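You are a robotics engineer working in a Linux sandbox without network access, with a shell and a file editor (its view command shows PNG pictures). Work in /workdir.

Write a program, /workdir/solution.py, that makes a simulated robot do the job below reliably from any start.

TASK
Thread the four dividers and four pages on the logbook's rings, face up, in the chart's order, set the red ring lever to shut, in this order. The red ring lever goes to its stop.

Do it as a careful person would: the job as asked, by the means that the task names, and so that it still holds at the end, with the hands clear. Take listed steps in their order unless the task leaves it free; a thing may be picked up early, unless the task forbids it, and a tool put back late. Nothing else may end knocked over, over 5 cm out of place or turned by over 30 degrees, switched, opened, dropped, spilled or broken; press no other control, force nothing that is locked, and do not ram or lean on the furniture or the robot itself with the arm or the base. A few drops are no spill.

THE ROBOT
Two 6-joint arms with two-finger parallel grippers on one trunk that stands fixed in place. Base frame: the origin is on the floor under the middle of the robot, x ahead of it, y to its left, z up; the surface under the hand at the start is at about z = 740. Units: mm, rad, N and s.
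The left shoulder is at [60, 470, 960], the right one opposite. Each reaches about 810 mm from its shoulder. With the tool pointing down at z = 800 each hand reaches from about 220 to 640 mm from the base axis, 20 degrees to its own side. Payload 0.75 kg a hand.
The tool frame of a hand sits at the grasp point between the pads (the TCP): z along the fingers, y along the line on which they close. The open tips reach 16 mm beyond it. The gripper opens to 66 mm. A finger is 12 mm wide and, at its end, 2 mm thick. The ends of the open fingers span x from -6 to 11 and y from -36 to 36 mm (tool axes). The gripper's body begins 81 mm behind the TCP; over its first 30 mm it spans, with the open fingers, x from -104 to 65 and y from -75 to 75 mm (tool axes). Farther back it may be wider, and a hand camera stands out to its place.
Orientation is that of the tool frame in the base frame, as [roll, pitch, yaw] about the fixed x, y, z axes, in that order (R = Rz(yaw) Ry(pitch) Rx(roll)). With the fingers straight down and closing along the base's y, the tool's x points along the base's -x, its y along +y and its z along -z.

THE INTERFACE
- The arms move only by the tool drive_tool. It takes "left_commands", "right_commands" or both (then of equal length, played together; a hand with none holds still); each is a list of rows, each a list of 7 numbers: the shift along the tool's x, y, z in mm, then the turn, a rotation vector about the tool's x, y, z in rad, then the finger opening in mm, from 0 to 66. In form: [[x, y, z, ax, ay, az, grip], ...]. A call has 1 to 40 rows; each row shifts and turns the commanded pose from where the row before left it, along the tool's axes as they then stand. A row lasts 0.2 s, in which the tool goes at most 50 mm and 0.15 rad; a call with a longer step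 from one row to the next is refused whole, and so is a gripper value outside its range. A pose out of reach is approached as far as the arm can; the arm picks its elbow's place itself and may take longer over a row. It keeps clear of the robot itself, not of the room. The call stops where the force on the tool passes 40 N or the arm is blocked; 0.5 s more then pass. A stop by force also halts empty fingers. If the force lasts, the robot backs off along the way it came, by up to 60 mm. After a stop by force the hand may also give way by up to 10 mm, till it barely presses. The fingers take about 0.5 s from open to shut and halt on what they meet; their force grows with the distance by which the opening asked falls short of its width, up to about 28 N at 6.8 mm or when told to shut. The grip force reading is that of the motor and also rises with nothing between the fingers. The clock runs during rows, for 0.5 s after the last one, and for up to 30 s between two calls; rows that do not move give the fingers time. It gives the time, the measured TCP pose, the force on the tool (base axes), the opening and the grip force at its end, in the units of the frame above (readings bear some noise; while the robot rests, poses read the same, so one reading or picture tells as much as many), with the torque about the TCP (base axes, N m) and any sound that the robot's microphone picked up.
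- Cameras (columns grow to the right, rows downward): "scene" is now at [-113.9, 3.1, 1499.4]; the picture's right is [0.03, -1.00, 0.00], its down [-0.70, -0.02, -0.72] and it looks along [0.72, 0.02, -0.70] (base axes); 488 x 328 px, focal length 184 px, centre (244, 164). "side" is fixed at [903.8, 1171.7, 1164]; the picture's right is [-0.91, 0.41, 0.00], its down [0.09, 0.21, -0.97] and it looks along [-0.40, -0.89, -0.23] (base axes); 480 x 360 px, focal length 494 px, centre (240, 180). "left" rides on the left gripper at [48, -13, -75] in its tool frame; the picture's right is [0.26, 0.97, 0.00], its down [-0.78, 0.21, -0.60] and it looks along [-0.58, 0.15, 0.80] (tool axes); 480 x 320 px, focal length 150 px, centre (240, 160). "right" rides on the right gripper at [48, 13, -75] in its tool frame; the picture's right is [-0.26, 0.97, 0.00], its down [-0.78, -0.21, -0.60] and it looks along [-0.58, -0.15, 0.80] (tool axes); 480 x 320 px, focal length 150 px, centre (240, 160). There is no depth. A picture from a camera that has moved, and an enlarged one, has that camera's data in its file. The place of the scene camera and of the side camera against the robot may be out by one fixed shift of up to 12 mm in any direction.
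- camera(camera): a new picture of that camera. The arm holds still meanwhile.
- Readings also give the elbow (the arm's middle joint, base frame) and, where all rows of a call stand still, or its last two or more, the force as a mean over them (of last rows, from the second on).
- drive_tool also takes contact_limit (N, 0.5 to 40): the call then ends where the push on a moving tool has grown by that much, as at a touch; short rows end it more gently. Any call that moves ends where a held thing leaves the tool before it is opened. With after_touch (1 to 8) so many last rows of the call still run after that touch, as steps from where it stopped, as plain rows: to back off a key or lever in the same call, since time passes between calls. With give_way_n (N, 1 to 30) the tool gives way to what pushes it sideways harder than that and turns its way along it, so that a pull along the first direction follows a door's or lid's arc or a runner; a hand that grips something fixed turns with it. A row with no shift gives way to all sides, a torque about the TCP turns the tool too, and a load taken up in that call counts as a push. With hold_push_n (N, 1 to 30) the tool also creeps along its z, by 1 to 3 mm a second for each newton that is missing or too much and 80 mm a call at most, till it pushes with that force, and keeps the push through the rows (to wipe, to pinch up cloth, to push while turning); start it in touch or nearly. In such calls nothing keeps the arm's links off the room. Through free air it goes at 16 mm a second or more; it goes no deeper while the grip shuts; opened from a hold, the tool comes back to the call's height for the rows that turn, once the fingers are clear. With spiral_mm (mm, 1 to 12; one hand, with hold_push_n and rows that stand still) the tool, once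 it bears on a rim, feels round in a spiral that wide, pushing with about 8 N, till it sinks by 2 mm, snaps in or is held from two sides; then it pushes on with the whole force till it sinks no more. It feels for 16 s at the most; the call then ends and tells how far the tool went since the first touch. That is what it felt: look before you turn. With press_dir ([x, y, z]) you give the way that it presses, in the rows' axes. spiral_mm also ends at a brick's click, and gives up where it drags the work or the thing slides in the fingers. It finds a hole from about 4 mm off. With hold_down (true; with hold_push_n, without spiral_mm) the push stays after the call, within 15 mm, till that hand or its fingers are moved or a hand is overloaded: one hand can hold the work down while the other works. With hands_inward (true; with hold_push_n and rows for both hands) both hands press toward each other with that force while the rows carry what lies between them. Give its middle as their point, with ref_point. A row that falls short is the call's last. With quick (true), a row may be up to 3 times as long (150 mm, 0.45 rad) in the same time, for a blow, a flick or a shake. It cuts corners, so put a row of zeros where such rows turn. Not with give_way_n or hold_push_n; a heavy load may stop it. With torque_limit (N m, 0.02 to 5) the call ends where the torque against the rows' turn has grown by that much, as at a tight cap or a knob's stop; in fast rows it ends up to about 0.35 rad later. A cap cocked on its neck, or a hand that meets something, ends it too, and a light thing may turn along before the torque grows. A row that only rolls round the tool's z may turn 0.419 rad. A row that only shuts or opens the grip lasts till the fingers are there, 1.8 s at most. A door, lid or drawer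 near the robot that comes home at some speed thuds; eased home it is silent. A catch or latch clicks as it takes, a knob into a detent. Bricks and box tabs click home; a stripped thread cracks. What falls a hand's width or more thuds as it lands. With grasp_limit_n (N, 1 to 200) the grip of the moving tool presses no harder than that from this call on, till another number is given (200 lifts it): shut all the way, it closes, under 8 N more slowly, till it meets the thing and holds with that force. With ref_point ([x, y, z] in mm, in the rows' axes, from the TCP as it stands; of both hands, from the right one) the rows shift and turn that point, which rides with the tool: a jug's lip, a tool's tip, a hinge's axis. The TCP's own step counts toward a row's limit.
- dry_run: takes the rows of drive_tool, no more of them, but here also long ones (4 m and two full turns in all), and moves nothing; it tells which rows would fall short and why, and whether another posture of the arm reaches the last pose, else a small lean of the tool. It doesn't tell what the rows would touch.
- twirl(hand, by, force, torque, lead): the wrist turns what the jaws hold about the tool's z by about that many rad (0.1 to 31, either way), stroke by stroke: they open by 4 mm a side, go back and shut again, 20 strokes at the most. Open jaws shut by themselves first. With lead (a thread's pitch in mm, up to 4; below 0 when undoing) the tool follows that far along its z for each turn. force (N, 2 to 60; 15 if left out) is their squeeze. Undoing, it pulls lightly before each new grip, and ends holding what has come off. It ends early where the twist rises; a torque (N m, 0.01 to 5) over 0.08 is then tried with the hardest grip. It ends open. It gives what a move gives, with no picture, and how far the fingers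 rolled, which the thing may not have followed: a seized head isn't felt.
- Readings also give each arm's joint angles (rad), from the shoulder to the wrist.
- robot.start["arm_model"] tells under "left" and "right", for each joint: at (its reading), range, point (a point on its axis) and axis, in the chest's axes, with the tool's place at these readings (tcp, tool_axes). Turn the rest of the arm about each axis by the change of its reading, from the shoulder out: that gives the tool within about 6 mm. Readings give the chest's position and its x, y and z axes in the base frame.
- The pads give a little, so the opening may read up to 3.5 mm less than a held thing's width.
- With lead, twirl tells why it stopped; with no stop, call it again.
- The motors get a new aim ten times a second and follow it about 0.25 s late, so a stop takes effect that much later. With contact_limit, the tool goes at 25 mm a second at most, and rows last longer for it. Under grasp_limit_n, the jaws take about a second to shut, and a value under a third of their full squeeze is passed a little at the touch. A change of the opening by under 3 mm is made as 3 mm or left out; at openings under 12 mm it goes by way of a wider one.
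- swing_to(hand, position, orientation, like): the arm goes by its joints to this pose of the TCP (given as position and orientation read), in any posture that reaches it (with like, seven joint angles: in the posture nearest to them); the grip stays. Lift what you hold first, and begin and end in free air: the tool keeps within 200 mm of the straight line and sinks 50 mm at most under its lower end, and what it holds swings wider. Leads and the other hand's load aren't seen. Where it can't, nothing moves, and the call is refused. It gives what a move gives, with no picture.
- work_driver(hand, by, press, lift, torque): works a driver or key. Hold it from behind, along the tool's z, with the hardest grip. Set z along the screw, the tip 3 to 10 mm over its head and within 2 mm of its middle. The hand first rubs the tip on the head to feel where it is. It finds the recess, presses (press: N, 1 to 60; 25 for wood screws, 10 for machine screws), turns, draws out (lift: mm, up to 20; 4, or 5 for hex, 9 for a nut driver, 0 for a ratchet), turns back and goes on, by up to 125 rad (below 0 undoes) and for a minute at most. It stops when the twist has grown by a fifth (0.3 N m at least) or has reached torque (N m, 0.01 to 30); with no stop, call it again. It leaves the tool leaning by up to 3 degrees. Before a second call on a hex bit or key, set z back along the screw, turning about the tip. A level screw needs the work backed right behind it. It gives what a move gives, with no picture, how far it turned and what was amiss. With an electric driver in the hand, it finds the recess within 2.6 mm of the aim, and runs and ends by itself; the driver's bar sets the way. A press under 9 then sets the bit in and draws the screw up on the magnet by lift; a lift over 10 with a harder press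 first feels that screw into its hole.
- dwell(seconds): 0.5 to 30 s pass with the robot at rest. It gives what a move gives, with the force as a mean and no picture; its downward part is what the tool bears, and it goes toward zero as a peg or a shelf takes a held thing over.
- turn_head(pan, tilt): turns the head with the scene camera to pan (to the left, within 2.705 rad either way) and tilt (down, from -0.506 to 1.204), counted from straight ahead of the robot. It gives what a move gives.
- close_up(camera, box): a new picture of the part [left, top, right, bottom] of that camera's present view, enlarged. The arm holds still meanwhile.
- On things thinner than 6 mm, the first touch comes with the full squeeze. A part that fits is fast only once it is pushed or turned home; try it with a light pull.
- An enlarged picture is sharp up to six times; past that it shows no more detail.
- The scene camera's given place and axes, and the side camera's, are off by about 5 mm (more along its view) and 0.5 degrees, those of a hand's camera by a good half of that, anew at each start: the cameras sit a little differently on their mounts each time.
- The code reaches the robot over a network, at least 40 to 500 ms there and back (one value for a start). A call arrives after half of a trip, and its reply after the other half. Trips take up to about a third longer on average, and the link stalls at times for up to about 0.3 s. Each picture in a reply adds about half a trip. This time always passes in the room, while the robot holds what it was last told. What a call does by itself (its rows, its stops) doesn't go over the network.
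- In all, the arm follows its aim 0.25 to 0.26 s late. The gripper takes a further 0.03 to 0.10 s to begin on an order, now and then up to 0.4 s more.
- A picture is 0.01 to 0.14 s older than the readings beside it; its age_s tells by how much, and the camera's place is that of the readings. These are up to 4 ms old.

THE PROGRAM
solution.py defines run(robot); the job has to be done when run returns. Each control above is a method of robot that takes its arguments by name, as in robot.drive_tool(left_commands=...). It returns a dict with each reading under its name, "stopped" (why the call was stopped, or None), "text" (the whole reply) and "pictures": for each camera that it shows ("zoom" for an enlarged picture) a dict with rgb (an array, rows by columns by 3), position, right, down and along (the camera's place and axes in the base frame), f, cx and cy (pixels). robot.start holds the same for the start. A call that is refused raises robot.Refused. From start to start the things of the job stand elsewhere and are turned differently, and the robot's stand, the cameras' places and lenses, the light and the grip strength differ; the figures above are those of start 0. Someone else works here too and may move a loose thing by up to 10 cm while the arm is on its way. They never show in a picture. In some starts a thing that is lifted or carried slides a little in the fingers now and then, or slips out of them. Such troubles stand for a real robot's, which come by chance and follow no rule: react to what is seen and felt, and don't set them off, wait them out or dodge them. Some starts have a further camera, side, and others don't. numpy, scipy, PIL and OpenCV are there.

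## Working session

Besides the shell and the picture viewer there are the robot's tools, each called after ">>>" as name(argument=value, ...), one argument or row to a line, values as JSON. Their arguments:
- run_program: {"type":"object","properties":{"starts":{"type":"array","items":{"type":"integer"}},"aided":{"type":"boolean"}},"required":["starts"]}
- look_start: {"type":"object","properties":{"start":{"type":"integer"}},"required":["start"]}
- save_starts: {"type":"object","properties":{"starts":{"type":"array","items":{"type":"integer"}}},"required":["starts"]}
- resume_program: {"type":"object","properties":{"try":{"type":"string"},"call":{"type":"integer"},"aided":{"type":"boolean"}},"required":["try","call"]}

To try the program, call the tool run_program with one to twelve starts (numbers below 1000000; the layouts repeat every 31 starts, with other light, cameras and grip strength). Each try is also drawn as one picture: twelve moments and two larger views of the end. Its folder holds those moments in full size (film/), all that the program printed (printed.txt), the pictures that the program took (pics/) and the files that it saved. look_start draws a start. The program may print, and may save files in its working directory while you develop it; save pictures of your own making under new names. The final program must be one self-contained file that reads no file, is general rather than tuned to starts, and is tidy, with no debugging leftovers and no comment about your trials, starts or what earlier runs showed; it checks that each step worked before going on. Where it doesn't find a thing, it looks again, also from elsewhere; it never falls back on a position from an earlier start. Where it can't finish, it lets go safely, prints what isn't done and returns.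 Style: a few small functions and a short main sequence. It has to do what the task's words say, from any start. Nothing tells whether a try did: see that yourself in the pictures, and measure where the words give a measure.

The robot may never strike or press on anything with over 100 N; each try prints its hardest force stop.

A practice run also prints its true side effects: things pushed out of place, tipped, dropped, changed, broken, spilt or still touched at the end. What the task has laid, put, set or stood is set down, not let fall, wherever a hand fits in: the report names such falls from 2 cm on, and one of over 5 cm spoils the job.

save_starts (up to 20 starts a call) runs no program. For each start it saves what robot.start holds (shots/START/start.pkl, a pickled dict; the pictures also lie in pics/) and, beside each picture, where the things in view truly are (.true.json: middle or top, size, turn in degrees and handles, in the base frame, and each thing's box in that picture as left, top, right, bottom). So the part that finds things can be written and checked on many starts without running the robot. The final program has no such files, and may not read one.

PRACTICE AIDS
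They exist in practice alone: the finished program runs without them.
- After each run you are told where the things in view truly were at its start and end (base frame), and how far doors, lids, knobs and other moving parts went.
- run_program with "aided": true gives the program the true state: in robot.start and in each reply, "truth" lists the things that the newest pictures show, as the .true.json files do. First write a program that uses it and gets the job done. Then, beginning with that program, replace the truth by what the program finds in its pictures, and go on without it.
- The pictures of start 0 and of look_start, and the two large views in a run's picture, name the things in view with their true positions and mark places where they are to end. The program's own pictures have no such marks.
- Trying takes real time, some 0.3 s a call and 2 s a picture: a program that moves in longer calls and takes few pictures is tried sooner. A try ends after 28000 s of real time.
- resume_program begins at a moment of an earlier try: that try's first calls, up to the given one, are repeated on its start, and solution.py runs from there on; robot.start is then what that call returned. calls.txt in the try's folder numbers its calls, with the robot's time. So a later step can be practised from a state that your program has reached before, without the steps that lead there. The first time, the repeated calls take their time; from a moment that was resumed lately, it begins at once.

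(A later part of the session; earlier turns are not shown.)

```bash
cd /workdir && wc -l src/*.py && cat src/a_base.py src/b_arm.py
```

```text
  242 src/a_base.py
  186 src/b_arm.py
  268 src/c_see.py
   38 src/d_room.py
  318 src/e_job.py
 1052 total
"""File four dividers and four pages on the logbook's rings, then shut the rings.

Units are mm and rad, poses are 4 x 4 matrices. A sheet's frame has its origin between
its two holes, x toward its heading and z out of its face; the binder's frame lies
likewise between its two posts. The world frame is the base frame as the scene camera
sees it; each arm is calibrated against that by its own camera.
"""
from contextlib import suppress
from copy import deepcopy
from itertools import product
from operator import itemgetter

import cv2
import numpy as np
from numpy.linalg import inv, norm
from scipy.spatial.transform import Rotation

TABLE = 740.0
LEVEL = {"binder": TABLE + 2.6, "page": TABLE + 21.7, "divider": TABLE + 47.0}
COLOURS = ("red", "yellow", "green", "blue")
TINT = {"white": (0, .3, .7), "dark": (-.3, -.4, -.3),
        "red": (1, -1, 0), "yellow": (0, 1, -1), "green": (-1, 1, 0), "blue": (-1, 0, 1)}
TIP = np.array([3.0, 0.0, 16.0])  # where the fingertips meet, in the tool frame


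class Trouble(Exception):
    """A step did not work."""


# ---------------------------------------------------------------- geometry

def turn(vector):
    return cv2.Rodrigues(np.array(vector, float))[0]


def turn_vector(matrix):
    return Rotation.from_matrix(matrix[:3, :3]).as_rotvec()


def swivel(start, end):
    """The least turn that takes one direction to the other."""
    axis = np.cross(start, end)
    return turn(axis / (norm(axis) + 1e-12) * np.arctan2(norm(axis), np.dot(start, end)))


def frame(place=(0, 0, 0), axes=np.eye(3)):
    pose = np.eye(4)
    pose[:3, :3], pose[:3, 3] = axes, place
    return pose


def step(twist):
    return frame(twist[:3], turn(twist[3:6]))


def twist_of(pose):
    return np.r_[pose[:3, 3], turn_vector(pose)]


def span(first, second):
    """By how many mm two poses differ, for things the size of a sheet."""
    twist = twist_of(inv(first) @ second)
    return max(norm(twist[:3]), 80 * norm(twist[3:]))


def flat(x, y, yaw, z=0.0):
    return frame((x, y, z), turn([0, 0, yaw]))


def put(pose, points):
    return np.asarray(points, float) @ pose[:3, :3].T + pose[:3, 3]


def yaw_of(pose):
    return np.arctan2(pose[1, 0], pose[0, 0])


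def grid(*spans):
    return np.stack(np.meshgrid(*[np.linspace(*span) for span in spans]), -1).reshape(-1, len(spans))


def tool_at(tip, heading, pitch, roll):
    """The tool pose with the fingertips at tip. Angles are in degrees; at a roll of 0
    the tool's y points up, at 180 down, and at 90 its x points up."""
    heading, pitch, roll = np.radians([heading, pitch, roll])
    level = np.array([[0, 0, 1], [1, 0, 0], [0, 1, 0]], float)
    axes = turn([0, 0, heading]) @ turn([0, pitch, 0]) @ level @ turn([0, 0, roll])
    return frame(tip, axes) @ frame(-TIP)


# ---------------------------------------------------------------- fitting outlines to pictures

class View:
    """A picture and its camera. Pixels that are not free are left out of every fit."""

    def __init__(self, picture):
        axes = np.column_stack([picture[key] for key in ("right", "down", "along")])
        self.pose = frame(picture["position"], Rotation.from_matrix(axes).as_matrix())
        self.f, self.centre = picture["f"], np.array([picture["cx"], picture["cy"]])
        self.rgb = cv2.GaussianBlur(picture["rgb"].astype(np.float32), (0, 0), .7)
        self.size = np.array(self.rgb.shape[1::-1])
        self.free = np.ones(self.rgb.shape[:2], np.float32)

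    def pixel(self, points, pose=None):
        pose = self.pose if pose is None else pose
        local = (np.asarray(points, float) - pose[:3, 3]) @ pose[:3, :3]
        return self.centre + self.f * local[..., :2] / np.maximum(local[..., 2:], .01)

    def ray(self, pixels):
        plane = (np.asarray(pixels, float) - self.centre) / self.f
        return np.insert(plane, 2, 1, axis=-1) @ self.pose[:3, :3].T

    def on_level(self, pixels, z):
        ray = self.ray(pixels)
        return self.pose[:3, 3] + ray * (z - self.pose[2, 3]) / ray[..., 2:]

    def hide(self, points, margin=4):
        """Leave out the part of the picture that a thing with these points covers."""
        points = points[put(inv(self.pose), points)[:, 2] > 5]
        if len(points) > 2:
            hull = cv2.convexHull(self.pixel(points).astype(np.int32))
            cv2.polylines(cv2.fillConvexPoly(self.free, hull, 0), [hull], True, 0, 2 * margin)


def sample(image, pixels):
    """The image's values at a 2-d grid of pixel places; zero outside it."""
    at = (np.clip(pixels, -99, 9999) - .5).astype(np.float32)
    return cv2.remap(image, at[..., 0], at[..., 1], cv2.INTER_LINEAR)


def edge_line(corners, tint, gap=6.0):
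    """Rows of (point, tangent, tint) along a line that has this tint on its left."""
    corners = np.array([(*corner, 0)[:3] for corner in corners], float)
    rows = []
    for a, b in zip(corners, corners[1:]):
        count = max(1, int(norm(b - a) / gap))
        rows += [np.r_[a + (b - a) * (k + .5) / count, (b - a) / norm(b - a), TINT[tint]]
                 for k in range(count)]
    return np.array(rows)


def edge_box(x0, x1, y0, y1, tint, gap=6.0):
    return edge_line([(x0, y0), (x1, y0), (x1, y1), (x0, y1), (x0, y0)], tint, gap)


def placed(pose, edges):
    return np.c_[put(pose, edges[:, :3]), edges[:, 3:6] @ pose[:3, :3].T, edges[:, 6:]]


def showing(view, poses, edges):
    """How well the edges show at each of these camera poses."""
    scores = [[]]
    for first in range(0, len(poses), 2000):
        some = poses[first:first + 2000]
        at, ahead = (view.pixel((points - some[:, None, :3, 3]) @ some[:, :3, :3], np.eye(4))
                     for points in (edges[:, :3], edges[:, :3] + edges[:, 3:6]))
        length = norm(ahead - at, axis=2, keepdims=True) + 1e-9
        across = 3 * (ahead - at)[..., ::-1] * [-1, 1] / length
        drop = ((sample(view.rgb, at - across) - sample(view.rgb, at + across)) * edges[:, 6:]).sum(2)
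        free = sample(view.free, at - across) * sample(view.free, at + across)
        scores.append((np.clip(drop, -40, 40) * free * np.minimum(length[..., 0], .2)).sum(1))
    return np.concatenate(scores)


def match_edges(view, pose, edges, reach):
    """Seek each edge point's step within reach pixels: (found, pixel, normal, in view)."""
    at = view.pixel(edges[:, :3], pose)
    along = view.pixel(edges[:, :3] + .2 * edges[:, 3:6], pose) - at
    along /= norm(along, axis=1, keepdims=True) + 1e-9
    normal = along[:, ::-1] * [-1, 1]
    offsets = np.arange(-reach - 1, reach + 1.1, .5)
    places = at[:, None] + offsets[:, None] * normal[:, None]
    colour = sum(sample(view.rgb, places + k * along[:, None]) for k in (-1, 0, 1)) / 3
    free = sample(view.free, places) > .99
    drop = ((colour[:, :-2] - colour[:, 2:]) * edges[:, None, 6:]).sum(2)
    before, here, after = drop[:, :-2], drop[:, 1:-1], drop[:, 2:]
    peak = (here >= before) & (here > after) & (here > 4) & free[:, :-4] & free[:, 4:]
    offsets = offsets[2:-2]
    best = np.arange(len(at)), (here * peak * np.exp(-.5 * (offsets / (reach + 1)) ** 2)).argmax(1)
    bend = np.minimum(before[best] - 2 * here[best] + after[best], -1e-6)
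    offset = offsets[best[1]] + .25 * (before[best] - after[best]) / bend
    return peak[best], at + offset[:, None] * normal, normal, free[:, free.shape[1] // 2]


class Fit:
    """Fit numbers x, expected within their spread about zero, so that model(x), a list of
    (view, camera pose, edges), lies on the pictures."""

    def __init__(self, model, spread, reaches=(10, 7, 4, 2, 2), start=0):
        spread = np.array(spread, float)
        self.x = np.zeros(len(spread)) + start
        for reach in reaches:
            matches = [match_edges(*part, reach) for part in model(self.x)]

            def misfit(x):
                return np.concatenate([
                    ((view.pixel(edges[ok, :3], pose) - pixel[ok]) * normal[ok]).sum(1)
                    for (view, pose, edges), (ok, pixel, normal, _) in zip(model(x), matches)])

            now = misfit(self.x)
            slopes = np.column_stack([(misfit(self.x + d / 1e3) - now) * 1e3 for d in np.diag(spread)])
            change = np.zeros(len(spread))
            for scale in np.geomspace(1.5 * reach, max(.8, reach / 3), 6):
                weight = (1 + ((now + slopes @ change) / scale) ** 2) ** -2 / (.3 + reach / 4) ** 2
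                firmness = slopes.T @ (slopes * weight[:, None]) + np.eye(len(spread))
                change = -np.linalg.solve(firmness, slopes.T @ (weight * now) + self.x / spread)
            self.x = self.x + change * spread
        self.seen = np.concatenate([match[3] for match in matches])
        self.hit = np.concatenate([match[0] for match in matches])
        self.hit[self.hit] = abs(misfit(self.x)) < 1.2
        self.share = (self.hit & self.seen).sum() / max(self.seen.sum(), 1)
        self.covariance = inv(firmness) * np.outer(spread, spread)


def seek(model, spread, count=1500, reaches=(10, 8, 5, 3, 2, 2)):
    """The best of several fits, started from the most promising of many guesses."""
    def scores(guesses):
        shown = sum(showing(parts[0][0], np.array([part[1] for part in parts]), parts[0][2])
                    for parts in zip(*map(model, guesses)))
        return shown / (1 + norm(np.divide(guesses, spread), axis=1) ** 2 / 100)

    guesses = np.random.default_rng(0).normal(size=(count, len(spread))) * spread
    guesses[0] = 0
    fits = [Fit(model, spread, reaches, x) for x in (0, *guesses[scores(guesses).argsort()[-count // 500:]])]
    return max(fits, key=lambda fit: scores([fit.x])[0])


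def outline_of(kind, colour):
    if kind == "page":
        return np.r_[edge_box(-85.5, 85.5, -98, 10, "white"), edge_box(44, 79.5, -94, -11, colour)]
    if kind == "divider":
        return edge_box(-85.5, 85.5, -98, 20, colour)
    return np.concatenate([edge_box(-92, 92, *span, "white")
                           for span in ((-107.2, 42.8), (49, 92.5), (99, 247))])


BINDER = ("binder", "white")
SHEETS = [(kind, colour) for kind in ("divider", "page") for colour in COLOURS]
OUTLINE = {thing: outline_of(*thing) for thing in SHEETS + [BINDER]}
LEFT_EDGE = {"page": 10, "divider": 20}
HOLES = np.array([(-40.0, 0, 0), (40.0, 0, 0)])
POSTS = HOLES + (0, 0, 30)  # their tips

# ---------------------------------------------------------------- the arms

def finger_outline(opening):
    lines = []
    for s in (1, -1):
        y = opening / 2
        back = [(14.85, s * (y + 17.6), -19), (7.8, s * (y + 2.1), 16)]
        pad = [(7.8, s * y, 16), (-1.95, s * y, 16), (-20.4, s * (y + 5.1), -34)]
        lines += [edge_line(line[::s], "dark", 1.7) for line in (back, pad)]
    return np.concatenate(lines)


class Arm:
    """One arm. Its readings are off by some degrees, so it is steered through a model of
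    those errors that is fitted anew whenever its camera has found where the hand truly is."""

    JOINTS = [0, 1, 3, 4, 5, 6]
    # joint offsets, joint sag per N m, shift and turn of the base, shift and turn of the tool
    SPREAD = np.repeat([.05, .01, 5, .005, 2.5, .005], [6, 6, 3, 3, 3, 3])
    DRIFT = np.repeat([.004, 0, 0, 0, .7, .003], [6, 6, 3, 3, 3, 3])

    def __init__(self, robot, side):
        self.robot, self.side, self.sign = robot, side, 1 if side == "left" else -1
        start, model = robot.start, robot.start["arm_model"][side]
        chest = frame(start["chest position"])
        self.points = put(chest, model["point"])[self.JOINTS]
        self.axes = np.array(model["axis"])[self.JOINTS]
        self.axes /= norm(self.axes, axis=1, keepdims=True)
        self.zero = np.array(model["at"])[self.JOINTS]
        self.limits = np.array(model["range"])[self.JOINTS].T + [[.03], [-.03]]
        axes = Rotation.from_matrix(np.array(model["tool_axes"]).T).as_matrix()
        self.home = chest @ frame(model["tcp"], axes)
        self.errors, self.doubt = np.zeros(len(self.SPREAD)), np.diag(self.SPREAD ** 2)
        self.slack = np.array([[3, 22, 5, 6, 8, 3], [3, 8, 5, 1, 0, 3]]) / 1e3
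        self.opening, self.empty_width = 66, 0
        self.note(start)
        self.aim = self.reading
        view = self.whole = View(start["pictures"][side])
        self.given_mount, fingers = inv(self.reading) @ view.pose, finger_outline(self.width)
        fit = Fit(lambda x: [(view, frame(x) @ self.given_mount, fingers)], [3] * 3, (14, 10, 7, 4, 2, 2))
        self.mount = frame(fit.x) @ self.given_mount

    def note(self, reply):
        value = {key[len(self.side) + 1:]: reply[key] for key in reply if key.startswith(self.side)}
        self.q, self.width = np.array(value["joint angles"])[self.JOINTS], value["width"]
        self.force = np.array(value["force"])  # debug
        self.read(frame(value["position"], Rotation.from_euler("xyz", value["orientation"]).as_matrix()))

    def read(self, pose):
        self.reading, self.q = pose, self.solve(pose, self.q, true=False)[0]

    def chain(self, q):
        """The tool's pose as it would be read, and each joint's point and axis."""
        pose, points, axes = np.eye(4), [], []
        for point, axis, angle in zip(self.points, self.axes, q - self.zero):
            points.append(pose[:3, :3] @ point + pose[:3, 3])
            axes.append(pose[:3, :3] @ axis)
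            bend = turn(axis * angle)
            pose = pose @ frame(point - bend @ point, bend)
        return pose @ self.home, np.array(points), np.array(axes)

    def loads(self, q):
        """Roughly the torque of the arm's weight on each joint, in N m."""
        pose, points, axes = self.chain(q)
        weights = ((points[2], 8, 2), (points[4], 7, 3), (put(pose, (-10, 0, -110)), 10, 6))
        torque = np.zeros(6)
        for centre, weight, count in weights:
            lever = (centre - points) / 1e3
            torque[:count] += (weight * (axes[:, 1] * lever[:, 0] - axes[:, 0] * lever[:, 1]))[:count]
        return torque

    def true_at(self, q, errors=None, loads=None):
        errors = self.errors if errors is None else errors
        loads = self.loads(q) if loads is None else loads
        return step(errors[12:18]) @ self.chain(q + errors[:6] + errors[6:12] * loads)[0] @ step(errors[18:])

    @property
    def pose(self):
        return self.true_at(self.q)

    def solve(self, goal, q, true=True):
        """Joint readings near q that bring the tool to the goal, and by how much they miss it."""
        for _ in range(40):
            pose, points, axes = self.chain(q)
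            pose = self.true_at(q) if true else pose
            miss = np.r_[goal[:3, 3] - pose[:3, 3], 200 * turn_vector(goal[:3, :3] @ pose[:3, :3].T)]
            if norm(miss) < .02:
                break
            slopes = np.r_[np.cross(axes, pose[:3, 3] - points).T, 200 * axes.T]
            change = np.linalg.solve(slopes.T @ slopes + 25 * np.eye(6), slopes.T @ miss)
            q = np.clip(q + change * min(1, .4 / abs(change).max()), *self.limits)
        return q, norm(miss)

    def posture(self, goal):
        """Joint readings for the goal with the wrist bent the way it is at the start, or None."""
        for roll in (0, 1.5, -1.5):
            q, miss = self.solve(goal, np.array([.4, .3, 1.8, roll, 1, -roll]))
            if miss < .5 and q[4] > .15 and q[2] > .45:
                return q
        return None

    def commands(self, postures):
        aims = [self.aim] + [self.chain(q)[0] for q in postures]
        rows = [[*twist_of(inv(a) @ b).tolist(), float(self.opening)] for a, b in zip(aims, aims[1:])]
        return {self.side + "_commands": rows}

    def play(self, postures):
        for first in range(0, len(postures), 40):
            some = postures[first:first + 40]
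            reply = self.robot.drive_tool(**self.commands(some))
            self.note(reply)
            self.aim = self.chain(some[-1])[0]
            if reply["stopped"] or "out of reach" in reply["text"]:
                self.aim = self.reading
                raise Trouble(f"the {self.side} arm was stopped: {reply['stopped'] or 'out of reach'}")

    def anchor(self):
        """Set the aim outright, since moves are relative and one that fell short leaves it unknown."""
        angles = Rotation.from_matrix(self.aim[:3, :3]).as_euler("xyz")
        self.note(self.robot.swing_to(hand=self.side, position=self.aim[:3, 3].tolist(),
                                      orientation=angles.tolist(), like=np.insert(self.q, 2, 0).tolist()))

    def reaches(self, *goals):
        """Whether the arm can take these poses in turn without meeting the robot itself."""
        postures = [self.posture(goal) for goal in goals]
        if any(q is None for q in postures):
            return False
        way = [*np.linspace(self.aimed(), postures[0], 20), *postures[1:]]
        return "short" not in self.robot.dry_run(**self.commands(way))["text"]

    def next_posture(self, goal, q):
        q, miss = self.solve(goal, q)
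        if miss > 1:
            raise Trouble(f"a way is out of the {self.side} arm's reach")
        return q

    def aimed(self):
        return self.solve(self.aim, self.q, true=False)[0]

    def swing(self, goal):
        """Go to the goal by the joints."""
        first, last = self.aimed(), self.posture(goal)
        if last is None:
            raise Trouble(f"a pose is out of the {self.side} arm's reach")
        way = [self.chain(q)[0] for q in np.linspace(first, last, 9)]
        steps = np.array([twist_of(inv(a) @ b) for a, b in zip(way, way[1:])])
        count = 8 * max(norm(steps[:, :3], axis=1).max() / 42, norm(steps[:, 3:], axis=1).max() / .13)
        self.play(np.linspace(first, last, int(count) + 2)[1:])

    def go(self, *goals, pace=30):
        """Go straight through the goals, by pace mm a row."""
        postures = [self.aimed()]
        for goal in goals:
            pose = self.true_at(postures[-1])
            twist = twist_of(inv(pose) @ goal)
            count = int(max(norm(twist[:3]) / pace, norm(twist[3:]) / min(.12, pace / 200))) + 1
            for share in np.linspace(0, 1, count + 1)[1:]:
                postures.append(self.next_posture(pose @ step(twist * share), postures[-1]))
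        self.play(postures[1:])

    def glide(self, *goals, pace=3):
        """Follow a short way closely: aim each joint ahead by the slack that friction leaves it."""
        postures, q = [], self.q
        for goal in goals:
            target = self.next_posture(goal, q)
            way = np.sign(target - q) * (abs(target - q) > .0012)
            index = (way > 0).astype(int), np.arange(6)
            count = int(max(span(self.true_at(q), goal) / pace, abs(target - q).max() / .04)) + 1
            postures += list(np.linspace(q, target, count + 1)[1:] + way * self.slack[index])
            q = target
        self.play(postures + postures[-1:] * 2 + [q + (self.slack[1] - self.slack[0]) / 2])
        self.slack[index] = np.clip(self.slack[index] + .5 * way * (q - self.q), -.01, .035)

    def settle(self, goal, within, tries=3):
        for _ in range(tries):
            if span(self.pose, goal) > within:
                self.glide(goal, pace=10)

    def jaws(self, opening):
        self.opening = opening
        self.play([self.aimed()] * 2)

    @property
    def holds(self):
        return self.opening == 0 and self.width > self.empty_width + .08
```

```bash
cd /workdir && cat src/c_see.py
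```

```text
# ---------------------------------------------------------------- seeing

# hue, its play and the least saturation
HUES = {"red": (4, 13, .4), "yellow": (49, 10, .55), "green": (132, 30, .27), "blue": (217, 25, .3)}


def coloured(view, colour):
    hue, richness, light = cv2.split(cv2.cvtColor(view.rgb / 255, cv2.COLOR_RGB2HSV))
    middle, play, least = HUES[colour]
    return view.free * (abs((hue - middle + 180) % 360 - 180) < play) * (richness > least) * (light > .15)


def has_colour(view, thing, poses):
    """For each pose, whether the picture has the thing's colour where it belongs."""
    if thing == BINDER:
        return np.ones(len(poses), bool)
    mask = cv2.dilate(coloured(view, thing[1]), np.ones((5, 5)))

    def filled(x0, x1):
        spots = grid((x0, x1, 2), (-80, -20, 4), (0, 0, 1), (1, 1, 1)) @ np.transpose(poses, (0, 2, 1))
        return sample(mask, view.pixel(spots[..., :3])).mean(1) > .6

    return filled(56, 68) & ~filled(-60, 0) if thing[0] == "page" else filled(-60, 0)


def blobs(view, colour):
    mask = cv2.morphologyEx(coloured(view, colour).astype(np.uint8), cv2.MORPH_CLOSE, np.ones((3, 3)))
    found = cv2.findContours(mask, cv2.RETR_EXTERNAL, cv2.CHAIN_APPROX_NONE)[0]
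    return [blob[:, 0] for blob in sorted(found, key=cv2.contourArea, reverse=True) if len(blob) > 15]


def box_around(view, point, zoom):
    half = view.size / zoom / 2
    middle = np.clip(view.pixel(point), half, view.size - half)
    return np.r_[middle - half, middle + half].tolist()


def apart(first, second):
    """How far a sheet's holes are at one pose from where they are at the other."""
    return norm((put(first, HOLES) - put(second, HOLES))[:, :2], axis=1).max()


def fit_lying(view, thing, guess):
    """How much of a lying thing's outline shows near the guess, and at which pose."""
    fit = seek(lambda x: [(view, inv(guess @ flat(*x)) @ view.pose, OUTLINE[thing])], (8, 8, .08), 2000, (5, 3, 2, 2))
    tints = np.unique(OUTLINE[thing][:, 6:], axis=0, return_inverse=True)[1].ravel()
    expected = np.maximum(np.bincount(tints, fit.seen), np.bincount(tints) / 2)
    return (np.bincount(tints, fit.hit) / expected).min(), guess @ flat(*fit.x)


def lies_at(view, thing, pose):
    fit = Fit(lambda x: [(view, view.pose, placed(pose @ flat(*x), OUTLINE[thing]))], (5, 5, .05), (5, 3, 2))
    debug("target", round(fit.share, 2), fit.x)
    return fit.share > .45 and apart(pose, pose @ flat(*fit.x)) < 5


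class Scene:
    """The scene camera, and the places of the things as it has seen them."""

    def __init__(self, robot):
        self.robot, self.correction, self.places = robot, np.eye(4), {}
        robot.turn_head(pan=0, tilt=.87)
        self.whole = View(robot.camera(camera="scene")["pictures"]["scene"])

    def view(self, point, zoom):
        view = View(self.robot.close_up(camera="scene", box=box_around(self.whole, point, zoom))["pictures"]["zoom"])
        view.pose = view.pose @ self.correction
        return view

    def edges(self):
        return np.concatenate([placed(pose, OUTLINE[thing]) for thing, pose in self.places.items()])

    def check(self, thing, guess, least=.45):
        """The thing's pose if it lies near the guess, else None; and the picture."""
        view = self.view(put(guess, OUTLINE[thing][:, :3].mean(0)), 5)
        share, pose = fit_lying(view, thing, guess)
        debug("check", thing, round(share, 2), twist_of(inv(guess) @ pose)[[0, 1, 5]] * [1, 1, 57], show=[(view, view.pose, placed(pose, OUTLINE[thing]))])
        return (pose if share > least and has_colour(view, thing, [pose]).all() else None), view

    def find(self, thing, overview):
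        guesses = np.tile(flat(0, 0, 0, LEVEL[thing[0]]), (41 * 101 * 13, 1, 1))
        spots = grid((220, 700, 41), (-600, 600, 101), (-.6, .6, 13))
        guesses[:, :2, 3], guesses[:, :3, :3] = spots[:, :2], Rotation.from_rotvec(spots * (0, 0, 1)).as_matrix()
        guesses = guesses[np.concatenate([has_colour(overview, thing, some) for some in np.array_split(guesses, 4)])]
        best = showing(overview, inv(guesses) @ overview.pose, OUTLINE[thing][::4]).argsort()[-6:]
        fits = [fit_lying(overview, thing, guess) for guess in guesses[best]]
        for _, guess in sorted(fits, key=lambda fit: -fit[0])[:2]:
            pose, view = self.check(thing, guess)
            if pose is not None:
                self.places[thing] = pose
                return view
        raise Trouble(f"the {thing[1]} {thing[0]} is not to be seen")

    def locate(self, thing):
        """Look where the thing is now: where it was, or else anywhere."""
        pose = self.check(thing, self.places[thing])[0] if thing in self.places else None
        if pose is None:
            self.find(thing, self.overview())
        else:
            self.places[thing] = pose
        return self.places[thing]

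    def overview(self):
        return self.view((430, 0, TABLE), 1.5)

    def survey(self):
        overview, views = self.overview(), {}
        for things in (SHEETS, [BINDER]):
            views.update({thing: self.find(thing, overview) for thing in things})
            self.true_up(views)

    def true_up(self, views):
        """Correct the camera's pose by the things' known sizes and heights, given a view of each."""
        def poses(x):
            return {thing: self.places[thing] @ flat(*move) for thing, move in zip(views, x[6:].reshape(-1, 3))}

        fit = Fit(lambda x: [(views[thing], views[thing].pose @ step(x), placed(pose, OUTLINE[thing]))
                             for thing, pose in poses(x).items()],
                  [7] * 3 + [.008] * 3 + [30, 30, .1] * len(views), (5, 3, 2, 2))
        self.places.update(poses(fit.x))
        self.correction = self.correction @ step(fit.x)
        for view in views.values():
            view.pose = view.pose @ step(fit.x)
        debug("survey", twist_of(self.correction) * [1, 1, 1, 57, 57, 57], fit.share)

    def read_chart(self):
        """The chart shows two rows of four: dividers in full colour, pages by their headers."""
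        view = self.view((780, 30, TABLE + 130), 2.2)
        for thing, pose in self.places.items():
            view.hide(put(pose, OUTLINE[thing][:, :3]), 1)
        paper = (view.rgb.min(2) > .75 * view.rgb.max(2)) & (view.rgb.min(2) > 90)
        spots = {}
        for colour in COLOURS:
            drawn = []
            for blob in blobs(view, colour):
                inside = cv2.fillConvexPoly(np.zeros(paper.shape, np.uint8), cv2.convexHull(blob), 1)
                around = cv2.dilate(inside, np.ones((9, 9))) > cv2.dilate(inside, np.ones((5, 5)))
                if paper[around].mean() > .85 and view.free[around].all():
                    drawn.append((blob[:, 0].mean(), blob[:, 1].min()))
            spots.update(zip((("divider", colour), ("page", colour)), drawn))
        if len(spots) < len(SHEETS):
            raise Trouble("the chart cannot be read")
        rows = sorted(spots, key=lambda thing: spots[thing][1])
        return sorted(rows[:4], key=spots.get) + sorted(rows[4:], key=spots.get)


def hand_view(arm, point=None):
    """A picture from the hand's camera with its fingers left out, enlarged about the point if given."""
    if point is None:
        view = View(arm.robot.camera(camera=arm.side)["pictures"][arm.side])
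    else:
        arm.whole.pose = arm.pose @ arm.mount
        view = View(arm.robot.close_up(camera=arm.side, box=box_around(arm.whole, point, 2))["pictures"]["zoom"])
    arm.read(view.pose @ inv(arm.given_mount))
    view.pose = arm.pose @ arm.mount
    fingers = put(arm.pose, hand_points(arm.sign, arm.width)[0])
    view.hide(fingers[::2])
    view.hide(fingers[1::2])
    return view


def fix_hand(arm, scene, sheet=None):
    """Find where the hand truly is from the things that its camera sees past the held sheet.
    Gives the picture, or None if it does not match them."""
    view, loads = hand_view(arm), arm.loads(arm.q)
    view.free[cv2.dilate(view.rgb.max(2), np.ones((9, 9))) < 70] = 0
    if sheet:
        view.hide(sheet.outline(), 10)
    play, edges = np.linalg.cholesky(arm.doubt + np.diag(arm.DRIFT ** 2)), scene.edges()
    fit = seek(lambda x: [(view, arm.true_at(arm.q, arm.errors + play @ x, loads) @ arm.mount, edges)], np.ones(len(play)))
    pose = arm.true_at(arm.q, arm.errors + play @ fit.x)  # debug
    debug("fix", arm.side, twist_of(inv(arm.pose) @ pose) * [1, 1, 1, 57, 57, 57], round(norm(fit.x), 1), fit.hit.sum(), fit.seen.sum(), show=[(view, pose @ arm.mount, scene.edges())])
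    if fit.share < .58 or fit.hit.sum() < 25 or norm(fit.x) > 6 * fit.share - 1.5:
        return None
    arm.errors, arm.doubt = arm.errors + play @ fit.x, play @ fit.covariance @ play.T
    view.pose = arm.pose @ arm.mount
    return view


def fit_hole(views, middle, rim):
    shifts = grid(*[(-6, 6, 9)] * 3)
    poses = inv([middle @ frame(shift) for shift in shifts])
    start = shifts[sum(showing(view, poses @ view.pose, rim) for view in views).argmax()]
    return Fit(lambda x: [(view, view.pose, placed(middle @ frame(x), rim)) for view in views], [4] * 3, (3, 2, 2), start)


class HeldSheet:
    """A sheet pinched by one hand, which has just shut on it where it was at this pose."""

    def __init__(self, thing, arm, pose):
        self.thing, self.arm = thing, arm
        self.held = inv(arm.pose @ frame(TIP)) @ pose  # seen from the fingertips
        self.flatten()

    def flatten(self):
        """Take it to lie flat in the plane between the pads."""
        self.held = frame(axes=swivel(self.held[:3, 2], (0, -self.arm.sign, 0))) @ self.held
        self.held[1, 3], self.bend = 0, np.zeros(4)

    def pose(self):
        return self.arm.pose @ frame(TIP) @ self.held

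    def tool_for(self, pose):
        return pose @ inv(frame(TIP) @ self.held)

    def drooping(self):
        """How it sits in the right hand's fingers when it is held out flat."""
        return frame(axes=turn([.28 * (self.thing[0] == "page"), 0, 0])) @ self.held

    def bent(self, rows, more=0):
        u, v = rows[:, 0] / 85, (rows[:, 1] + 44) / 54
        sag = np.c_[u * u, u * v, v * v, u * u * v] @ (self.bend + more)
        return rows + np.outer(sag, np.arange(rows.shape[1]) == 2)

    def outline(self):
        return put(self.pose(), self.bent(OUTLINE[self.thing][:, :3]))

    def fit_to(self, views, edges, spread, count, least):
        """Find how it has slid and turned in the fingers (six numbers) and how it is bent (four)."""
        fingertips, pose = self.arm.pose @ frame(TIP), self.pose()

        def slipped(x):
            return frame(fingertips[:3, 3]) @ step(x) @ frame(-fingertips[:3, 3]) @ pose

        def model(x):
            back, shape = inv(slipped(x)), self.bent(edges, x[6:])
            return [(view, back @ view.pose, shape) for view in views]

        fit = seek(model, spread * (1 if self.thing[0] == "page" else np.repeat((1, .4, .01), (3, 3, 4))), count)
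        debug("sheet", fit.x * np.repeat([1, 57, 1], [3, 3, 4]), round(fit.share, 2), show=model(fit.x))
        if fit.share < least:
            raise Trouble("it is not to be seen in the fingers")
        self.held, self.bend = inv(fingertips) @ slipped(fit.x), self.bend + fit.x[6:]

    def locate(self, scene):
        """Find the hanging sheet as a patch of the colour that its middle has."""
        view = scene.view(put(self.pose(), (0, -44, 0)), 3)
        middle = view.pixel(put(self.pose(), grid((-50, 10, 5), (-70, -20, 5), (0, 0, 1))))
        unlike = norm(view.rgb - np.median(sample(view.rgb, middle[None])[0], 0), axis=2)
        view.rgb = np.dstack([120 * np.exp(-unlike / 80)] * 3)
        rim = edge_box(-85.5, 85.5, -98, LEFT_EDGE[self.thing[0]], "white")
        self.fit_to([view], rim, np.array([4, 6, 6, .25, .08, .25] + [1.5] * 4), 12000, .62)

    def find_holes(self, scene, watcher):
        """Where the two holes are, as the scene camera and the other hand's camera see them.
        The binder's place is brought up to date as well."""
        binder, kind = scene.places[BINDER], self.thing[0]
        views = [scene.view(put(binder, (10, 0, 30)), 6), hand_view(watcher, put(binder, (0, 15, 25)))]
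        behind = deepcopy(views)
        for view in behind:
            view.hide(self.outline(), 8)
        fit = seek(lambda x: [(view, inv(binder @ flat(*x[:3])) @ view.pose @ step(x[3:] * k), OUTLINE[BINDER])
                              for k, view in enumerate(behind)], [5, 5, .03] + [1] * 3 + [.005] * 3, 1000, (7, 4, 2, 2))
        if fit.share < .5:
            raise Trouble("the binder is not where it was seen")
        scene.places[BINDER], views[1].pose = binder @ flat(*fit.x[:3]), views[1].pose @ step(fit.x[3:])
        debug("binder", fit.x[:6], round(fit.share, 2))
        angles = np.linspace(0, -2 * np.pi, 17)
        rim = edge_line(4 * np.c_[np.cos(angles), np.sin(angles)], "white" if kind == "page" else self.thing[1])
        edges = np.concatenate([OUTLINE[self.thing]] + [placed(frame(hole), rim[::2]) for hole in HOLES])
        self.fit_to(views, edges, np.repeat((4, .13, 4), (3, 3, 4)), 2000, .45)
        middles = [self.pose() @ frame(middle) for middle in self.bent(HOLES)]
        fits = [fit_hole(views, middle, rim) for middle in middles]
        debug("rims", np.ravel([f.x for f in fits]), [f.hit.reshape(2, -1).sum(1).tolist() for f in fits])
        if min(part.sum() for fit in fits for part in np.split(fit.hit, 2)) < 6:
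            raise Trouble("its holes are not to be seen")
        return np.array([put(middle, fit.x) for middle, fit in zip(middles, fits)])
```

```bash
cd /workdir && cat src/d_room.py src/e_job.py
```

```text
# ---------------------------------------------------------------- keeping clear

def hand_points(sign, opening):
    """Points all over the fingers and the gripper's body, in the tool frame."""
    across, out, back, side = grid((0, 1, 5), (0, 1, 5), (0, 1, 20), (-1, 1, 2)).T
    back = 96 * back ** 1.5
    x0, x1 = np.maximum(-2 - .37 * back, -28), np.minimum(8 + .2 * back, 23)
    y0, y1 = np.minimum(.1 * back, 5), np.minimum(2 + .44 * back, 26)
    fingers = np.c_[x0 + (x1 - x0) * across, side * (opening / 2 + y0 + (y1 - y0) * out), 16 - back]
    rail = grid((-22, 18, 4), (-75, 75, 25), (-105, -80, 3))
    camera = grid((40, 65, 2), (-10, 10, 3), (-97, -77, 3)) - (0, 14 * sign, 0)
    bracket = grid((-112, 18, 8), (-24, 24, 3), (-140, -100, 3))
    wrist = grid((-30, 30, 3), (-30, 30, 3), (-230, -140, 5))
    return fingers, np.r_[rail, camera, bracket, wrist]


def gap_to(points, boxes):
    """The least distance of the points from boxes given as (pose, low corner, high corner)."""
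    gaps = []
    for pose, low, high in boxes:
        local = put(inv(pose), points)
        out = np.maximum(low - local, local - high)
        gaps.append((norm(np.maximum(out, 0), axis=1) + np.minimum(out.max(1), 0)).min())
    return min(gaps)


def sheet_box(kind, pose):
    return (pose, (-86, -98, -1), (86, 10, 0)) if kind == "page" else (pose, (-86, -98, -2), (86, 20, 0))


def rack_boxes(page):
    """The wooden block under a page, the one for the divider behind it, and their base."""
    return [(page, (-63.5, -117, -22), (95, 19, -1)), (page, (141, -117, -22), (263, 19, 23)),
            (page, (95, -117, -22), (141, 19, -14))]


FURNITURE = [(np.eye(4), (190, -900, 0), (1200, 900, TABLE)), (np.eye(4), (-300, -560, 0), (180, 560, 833))]

# ---------------------------------------------------------------- the job

HANGING = frame((360, 24, 935), turn([0, np.pi / 2, 0]))  # hung upright, even a page stays flat
RELEASE = 30  # the opening at which a sheet is let go
# The holes' way onto the posts, as (to the left, up) from their tips. A page is hooked on
# and drawn back a little, because it would buckle if it were pushed.
STROKE = {"divider": [(0, 6), (0, -13)], "page": [(3.7, 2.6), (-3, -3.7), (-4.5, -16)]}
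PIVOT = np.array([-71, 32, 3.4])  # of the lever, in the binder's frame


def raised(pose, height):
    return frame((0, 0, height)) @ pose


def backed(pose, distance):
    return pose @ frame((0, 0, -distance))


def side_grip(arm, kind, x, depth, z=0, heading=90, pitch=0, roll=0):
    """A grip on the edge of a sheet that faces this arm, in the sheet's frame."""
    if arm.side == "left":
        return tool_at((x, LEFT_EDGE[kind] - depth, z), -heading, pitch, 180 - roll)
    return tool_at((x, depth - 98, z), heading, pitch, roll)


def park(arm):
    arm.opening = 66
    arm.swing(tool_at((330, 470 * arm.sign, 1030), 0, 90, -90))


class Job:
    def __init__(self, robot):
        self.left, self.right = Arm(robot, "left"), Arm(robot, "right")
        self.scene = Scene(robot)
        self.places, self.blocks, self.sheet, self.pile = self.scene.places, [], None, 0

    def look_around(self):
        """Find everything, and read the order off the chart."""
        for arm in (self.left, self.right):
            arm.jaws(0)
            arm.empty_width = arm.width
            debug("empty", arm.width)
            park(arm)
        self.scene.survey()
        self.blocks = [box for colour in COLOURS for box in rack_boxes(self.places["page", colour])]
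        return self.scene.read_chart()

    def obstacles(self, but=None):
        lying = [sheet_box(thing[0], self.places[thing]) for thing in SHEETS if thing in self.places and thing != but]
        return FURNITURE + self.blocks + lying

    def choose_grip(self, arm, thing):
        """The pinch on the sheet's overhanging corner that leaves most room, and its opening."""
        kind, sheet = thing[0], self.places[thing]
        corner = put(sheet @ side_grip(arm, kind, -85.5, 0), TIP)
        others = [box for box in self.obstacles(thing) if gap_to([corner], [box]) < 200]
        shapes = {opening: hand_points(arm.sign, opening) for opening in (26, 34, 42)}

        def rate(angles, inset, sink, opening):
            grip = sheet @ side_grip(arm, kind, inset - 85.5, 12, -sink, *angles)
            fingers, body = (put(grip, points) for points in shapes[opening])
            room = min(9, gap_to(fingers, [sheet_box(kind, sheet)]) + 4, gap_to(fingers, others), gap_to(body, others) - 7)
            depth = (put(grip, TIP) - corner) @ grip[:3, 2]
            return (room + .3 * inset + .5 * min(depth, 13) + 8 * abs(grip[2, 1])) * (room > 2), grip, opening, (inset, sink, *angles, opening, room, depth)

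        choices = [max((rate(angles, *rest) for rest in product((6, 9, 12), (1, 4), shapes)), key=itemgetter(0))
                   for angles in product(range(30, 91, 12), range(36, 61, 8), (0, 15, 30))]
        for rating, grip, opening, info in sorted(choices, key=itemgetter(0), reverse=True):
            if rating and arm.reaches(raised(backed(grip, 30), 70), raised(backed(grip, 35), -15), raised(grip, -15)):
                debug("grip", thing, np.array(info))
                return grip, opening
        raise Trouble("there is no room to take hold of it")

    def pick(self, thing):
        """Lift the sheet by a corner."""
        place = self.scene.locate(thing)
        arm = self.left if place[1, 3] > 0 else self.right
        grip, opening = self.choose_grip(arm, thing)
        arm.swing(raised(backed(grip, 30), 70))
        fix_hand(arm, self.scene)
        arm.opening = opening
        arm.go(raised(backed(grip, 30), 8))
        view = fix_hand(arm, self.scene)
        if not view or not lies_at(view, thing, place):
            raise Trouble("it is not where it was seen")
        for lower, back in ((5, 24), (4, 10), (0, 0)):  # the lower finger has to pass under the edge
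            arm.settle(grip @ frame((0, lower * arm.sign, -back)), 1.5)
        if span(arm.pose, grip) > 5:
            raise Trouble("the fingers do not get round its corner")
        arm.jaws(0)
        if not arm.holds:
            raise Trouble("the fingers missed it")
        self.sheet = HeldSheet(thing, arm, self.places.pop(thing))
        arm.go(raised(grip, 40), frame((40, -30 * arm.sign, 1000 - place[2, 3])) @ grip, pace=20)

    def hand_over(self):
        """Pass the sheet to the other hand; the right one takes the middle of its edge."""
        sheet, giver = self.sheet, self.sheet.arm
        taker = self.right if giver is self.left else self.left
        grip = side_grip(taker, sheet.thing[0], 0 if taker is self.right else -60, 20)
        taker.opening = 56
        sheet.flatten()
        giver.swing(sheet.tool_for(HANGING))
        taker.swing(backed(HANGING @ grip, 65))
        fix_hand(giver, self.scene, sheet)
        fix_hand(taker, self.scene, sheet)
        sheet.locate(self.scene)
        if span(sheet.pose(), HANGING) > 30 and giver.reaches(sheet.tool_for(HANGING)):
            giver.go(sheet.tool_for(HANGING), pace=12)
            sheet.locate(self.scene)
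        place = sheet.pose()
        taker.go(backed(place @ grip, 35), place @ grip, pace=15)
        taker.settle(place @ grip, 2, 2)
        taker.jaws(0)
        debug("width", giver.width, taker.width)
        if not taker.holds:
            raise Trouble("the other hand missed it")
        self.sheet = HeldSheet(sheet.thing, taker, place)
        giver.jaws(50)
        giver.go(backed(giver.pose, 60))

    def first_clear(self, ways):
        """The first of these lists of poses that the open right hand reaches with room to spare."""
        points, boxes = np.concatenate(hand_points(self.right.sign, RELEASE)), self.obstacles()
        for poses in ways:
            if all(gap_to(put(pose, points), boxes) > 10 and self.right.posture(pose) is not None for pose in poses):
                debug("pitch", round(-np.degrees(np.arcsin(poses[0][2, 2]))))
                return poses
        raise Trouble("there is no room for the hand beside the binder")

    def watch_posts(self):
        """Put the left hand's camera where it sees the posts from the side, past its own fingers."""
        binder = self.places[BINDER]
        for distance, slope, heading in ((190, 45, 0), (200, 38, 15), (230, 33, 20), (270, 30, 25), (330, 28, 25)):
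            eye = POSTS.mean(0) + distance * np.array([0, np.cos(np.radians(slope)), np.sin(np.radians(slope))])
            pose = binder @ tool_at(eye, heading - 90, slope + 10, -90) @ frame(TIP - self.left.mount[:3, 3])
            if self.left.reaches(pose):
                debug("watch", distance)
                self.left.opening = 66
                return self.left.swing(pose)
        raise Trouble("the left hand cannot get a view of the posts")

    def bring_to_posts(self):
        arm, sheet, binder = self.right, self.sheet, self.places[BINDER]
        above = binder @ tool_at((0, -5, 72), 90, 28, 0) @ frame(-sheet.drooping()[:3, 3])
        arm.swing(raised(backed(above, 60), 40))
        self.watch_posts()
        if apart(binder, self.scene.locate(BINDER)) > 8:
            raise Trouble("the binder has been moved")
        fix_hand(self.left, self.scene, sheet)
        arm.go(above)
        sheet.held = sheet.drooping()
        fix_hand(arm, self.scene, sheet)

    def holes(self):
        """Where the sheet's holes are from the posts' tips, in the binder's axes."""
        holes = self.sheet.find_holes(self.scene, self.left)
        debug("holes", (put(inv(self.places[BINDER]), holes) - POSTS).ravel())
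        return put(inv(self.places[BINDER]), holes) - POSTS

    def aligned(self, holes, spot, tilt=0):
        """The right hand's pose that brings these holes to a spot of the stroke."""
        binder, holes = self.places[BINDER], POSTS + holes
        turning = turn([-tilt, 0, 0]) @ swivel(holes[1] - holes[0], (1, 0, 0))
        move = frame(POSTS.mean(0) + (0, *spot), turning) @ frame(-holes.mean(0))
        return binder @ move @ inv(binder) @ self.right.pose

    def stroke(self, first, *rest):
        """Line the holes up and put them over the posts. Tells whether both are on."""
        holes = self.holes()
        for _ in range(5):
            self.right.settle(self.aligned(holes, first), .8)
            holes = self.holes()
            if (abs(holes - (0, *first)) < (1.2, 1.3, 2)).all():
                break
        self.right.glide(*[self.aligned(holes, spot) for spot in rest])
        for _ in range(4):
            holes = self.holes()
            debug("HOLES", self.sheet.thing, _, holes.ravel())
            if holes[:, 2].max() < -5 and abs(holes[:, :2]).max() < 3.8:
                return True
            if holes[:, 1].min() < -3.8:
                break
            self.right.glide(self.aligned(holes * (1, 1, 0), (-1, -2)))  # it rests on the tips
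        return False

    def thread(self):
        """Hold the sheet as flat as the room allows, and try the stroke from above."""
        sheet, spots, holes = self.sheet, STROKE[self.sheet.thing[0]], self.holes()
        low, = self.first_clear([self.aligned(holes, spots[-1], tilt)] for tilt in np.arange(-.25, .3, .025))
        above = frame(self.places[BINDER][:3, 1:3] @ np.subtract(spots[0], spots[-1])) @ raised(low, 12)
        self.right.go(raised(above, 20), pace=10)
        hanging_free = sheet.held, sheet.bend
        for _ in range(4):
            self.right.glide(above, pace=5)
            sheet.held, sheet.bend = hanging_free
            if self.stroke(*spots):
                return
        raise Trouble("its holes do not go onto the posts")

    def lay_down(self):
        """Let the threaded sheet's free edge down on the lower finger, and draw that out."""
        poses = self.first_clear(
            [raised(self.places[BINDER], self.pile) @ tool_at(tip, heading, pitch, 0) @ frame((0, RELEASE / 2, 0))
             for tip in ((x / 2, -78, z / 2 + 22), (x, -86, z), (x, -114, z))]
            for z, x, heading, pitch in product(range(13, 55, 5), (0, -30, -60), (90, 70, 50), range(30, 58, 3)))
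        debug("lay", put(inv(self.places[BINDER]) @ poses[1], TIP - (0, RELEASE / 2, 0)) - (0, 0, self.pile))
        self.right.jaws(RELEASE)
        self.sheet = None
        self.right.glide(*poses, pace=7)
        self.right.go(raised(poses[-1], 50), raised(backed(poses[-1], 30), 110))

    def file(self, thing):
        if not self.sheet:
            self.pick(thing)
        self.hand_over()
        if self.sheet.arm is self.left:
            self.hand_over()
        self.bring_to_posts()
        self.thread()
        self.lay_down()
        park(self.left)
        park(self.right)

    def is_filed(self, thing):
        binder = self.scene.locate(BINDER)
        pose = self.scene.check(thing, raised(binder, self.pile + 1), .25)[0]
        return not self.sheet and pose is not None and apart(pose, binder) < 7

    def shut_rings(self):
        """Take the lever by its sides and turn it up about its pivot."""
        arm, binder = self.right, self.scene.locate(BINDER)
        for pitch in (60, 54, 48, 44, 40):
            grip = tool_at((-91, 32, 5), 0, pitch, -90)
            arc = [binder @ frame(PIVOT, turn([0, angle, 0])) @ frame(-PIVOT) @ grip for angle in np.radians([0, 11, 22, 33, 44])]
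            if arm.reaches(raised(arc[0], 70), arc[0], raised(arc[-1], -10)):
                break
        debug("lever pitch", pitch)
        arm.opening = 36
        arm.swing(raised(arc[0], 70))
        fix_hand(arm, self.scene)
        arm.go(backed(raised(arc[0], 8), 22))
        view = fix_hand(arm, self.scene)
        if not view or not lies_at(view, BINDER, binder):
            raise Trouble("the binder is not where it was seen")
        arm.settle(arc[0], 1.2)
        arm.jaws(0)
        if arm.width < 10:
            raise Trouble("the fingers missed the lever")
        lever_snap(self, None)
        for pose in arc[1:]:
            arm.settle(pose, 1.5, 2)
            lever_snap(self, pose)
        arm.jaws(36)
        arm.go(backed(arm.pose, 30), frame((-40, -20, 100)) @ arm.pose)
        park(arm)

    def rings_are_shut(self):
        """The shut lever stands up, so there is no red where the open one's end lies."""
        end = put(self.scene.locate(BINDER), grid((-98, -93, 3), (29, 35, 3), (11, 11, 1)))
        view = self.scene.view(end[0], 6)
        debug("red", sample(coloured(view, "red"), view.pixel(end)[None]).mean())
        return sample(coloured(view, "red"), view.pixel(end)[None]).mean() < .2

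    def draw_back(self):
        """Get the hands clear after a step has failed; a sheet that is still held stays so."""
        if self.sheet and not self.sheet.arm.holds:
            self.sheet = None
        holder = self.sheet and self.sheet.arm
        for arm in sorted((self.left, self.right), key=lambda arm: arm is holder):
            with suppress(Trouble):
                if arm is not holder and arm.opening == 0:
                    arm.jaws(RELEASE)
                clear = raised(arm.pose, 40) if arm is holder else backed(arm.pose, 40)
                arm.go(clear, raised(clear, max(0, 950 - clear[2, 3])), pace=15)
            with suppress(Trouble, arm.robot.Refused):
                if arm is holder:
                    arm.swing(self.sheet.tool_for(HANGING))
                else:
                    park(arm)
                arm.anchor()

    def put_aside(self):
        """Lay a sheet that cannot be filed on the table in front of the robot."""
        arm, self.sheet = self.sheet.arm, None
        spot = flat(300, 44, 0, TABLE + 20) @ side_grip(arm, "page", 0, 20, pitch=45)
        with suppress(Trouble):
            arm.swing(raised(spot, 160))
            arm.go(spot, pace=10)
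        self.draw_back()

    def achieve(self, action, done, tries=5):
        for _ in range(tries):
            try:
                action()
            except (Trouble, self.left.robot.Refused) as trouble:
                print("trying again, because", trouble, len(LOG))
                self.draw_back()
            if done():
                return
        raise Trouble("no try worked")


def run(robot):
    job, order = Job(robot), []
    try:
        job.achieve(lambda: order.extend(job.look_around()), lambda: order)
        while order:
            job.achieve(lambda: job.file(order[0]), lambda: job.is_filed(order[0]))
            order.pop(0)
            job.pile += 1.25
        job.achieve(job.shut_rings, job.rings_are_shut)
        print("All eight sheets are on the rings, and the rings are shut.")
    except Trouble as trouble:
        if job.sheet:
            job.put_aside()
        print(f"Stopped, because {trouble}. Not done:", *[f"the {colour} {kind}," for kind, colour in order], "the ring lever.")
```

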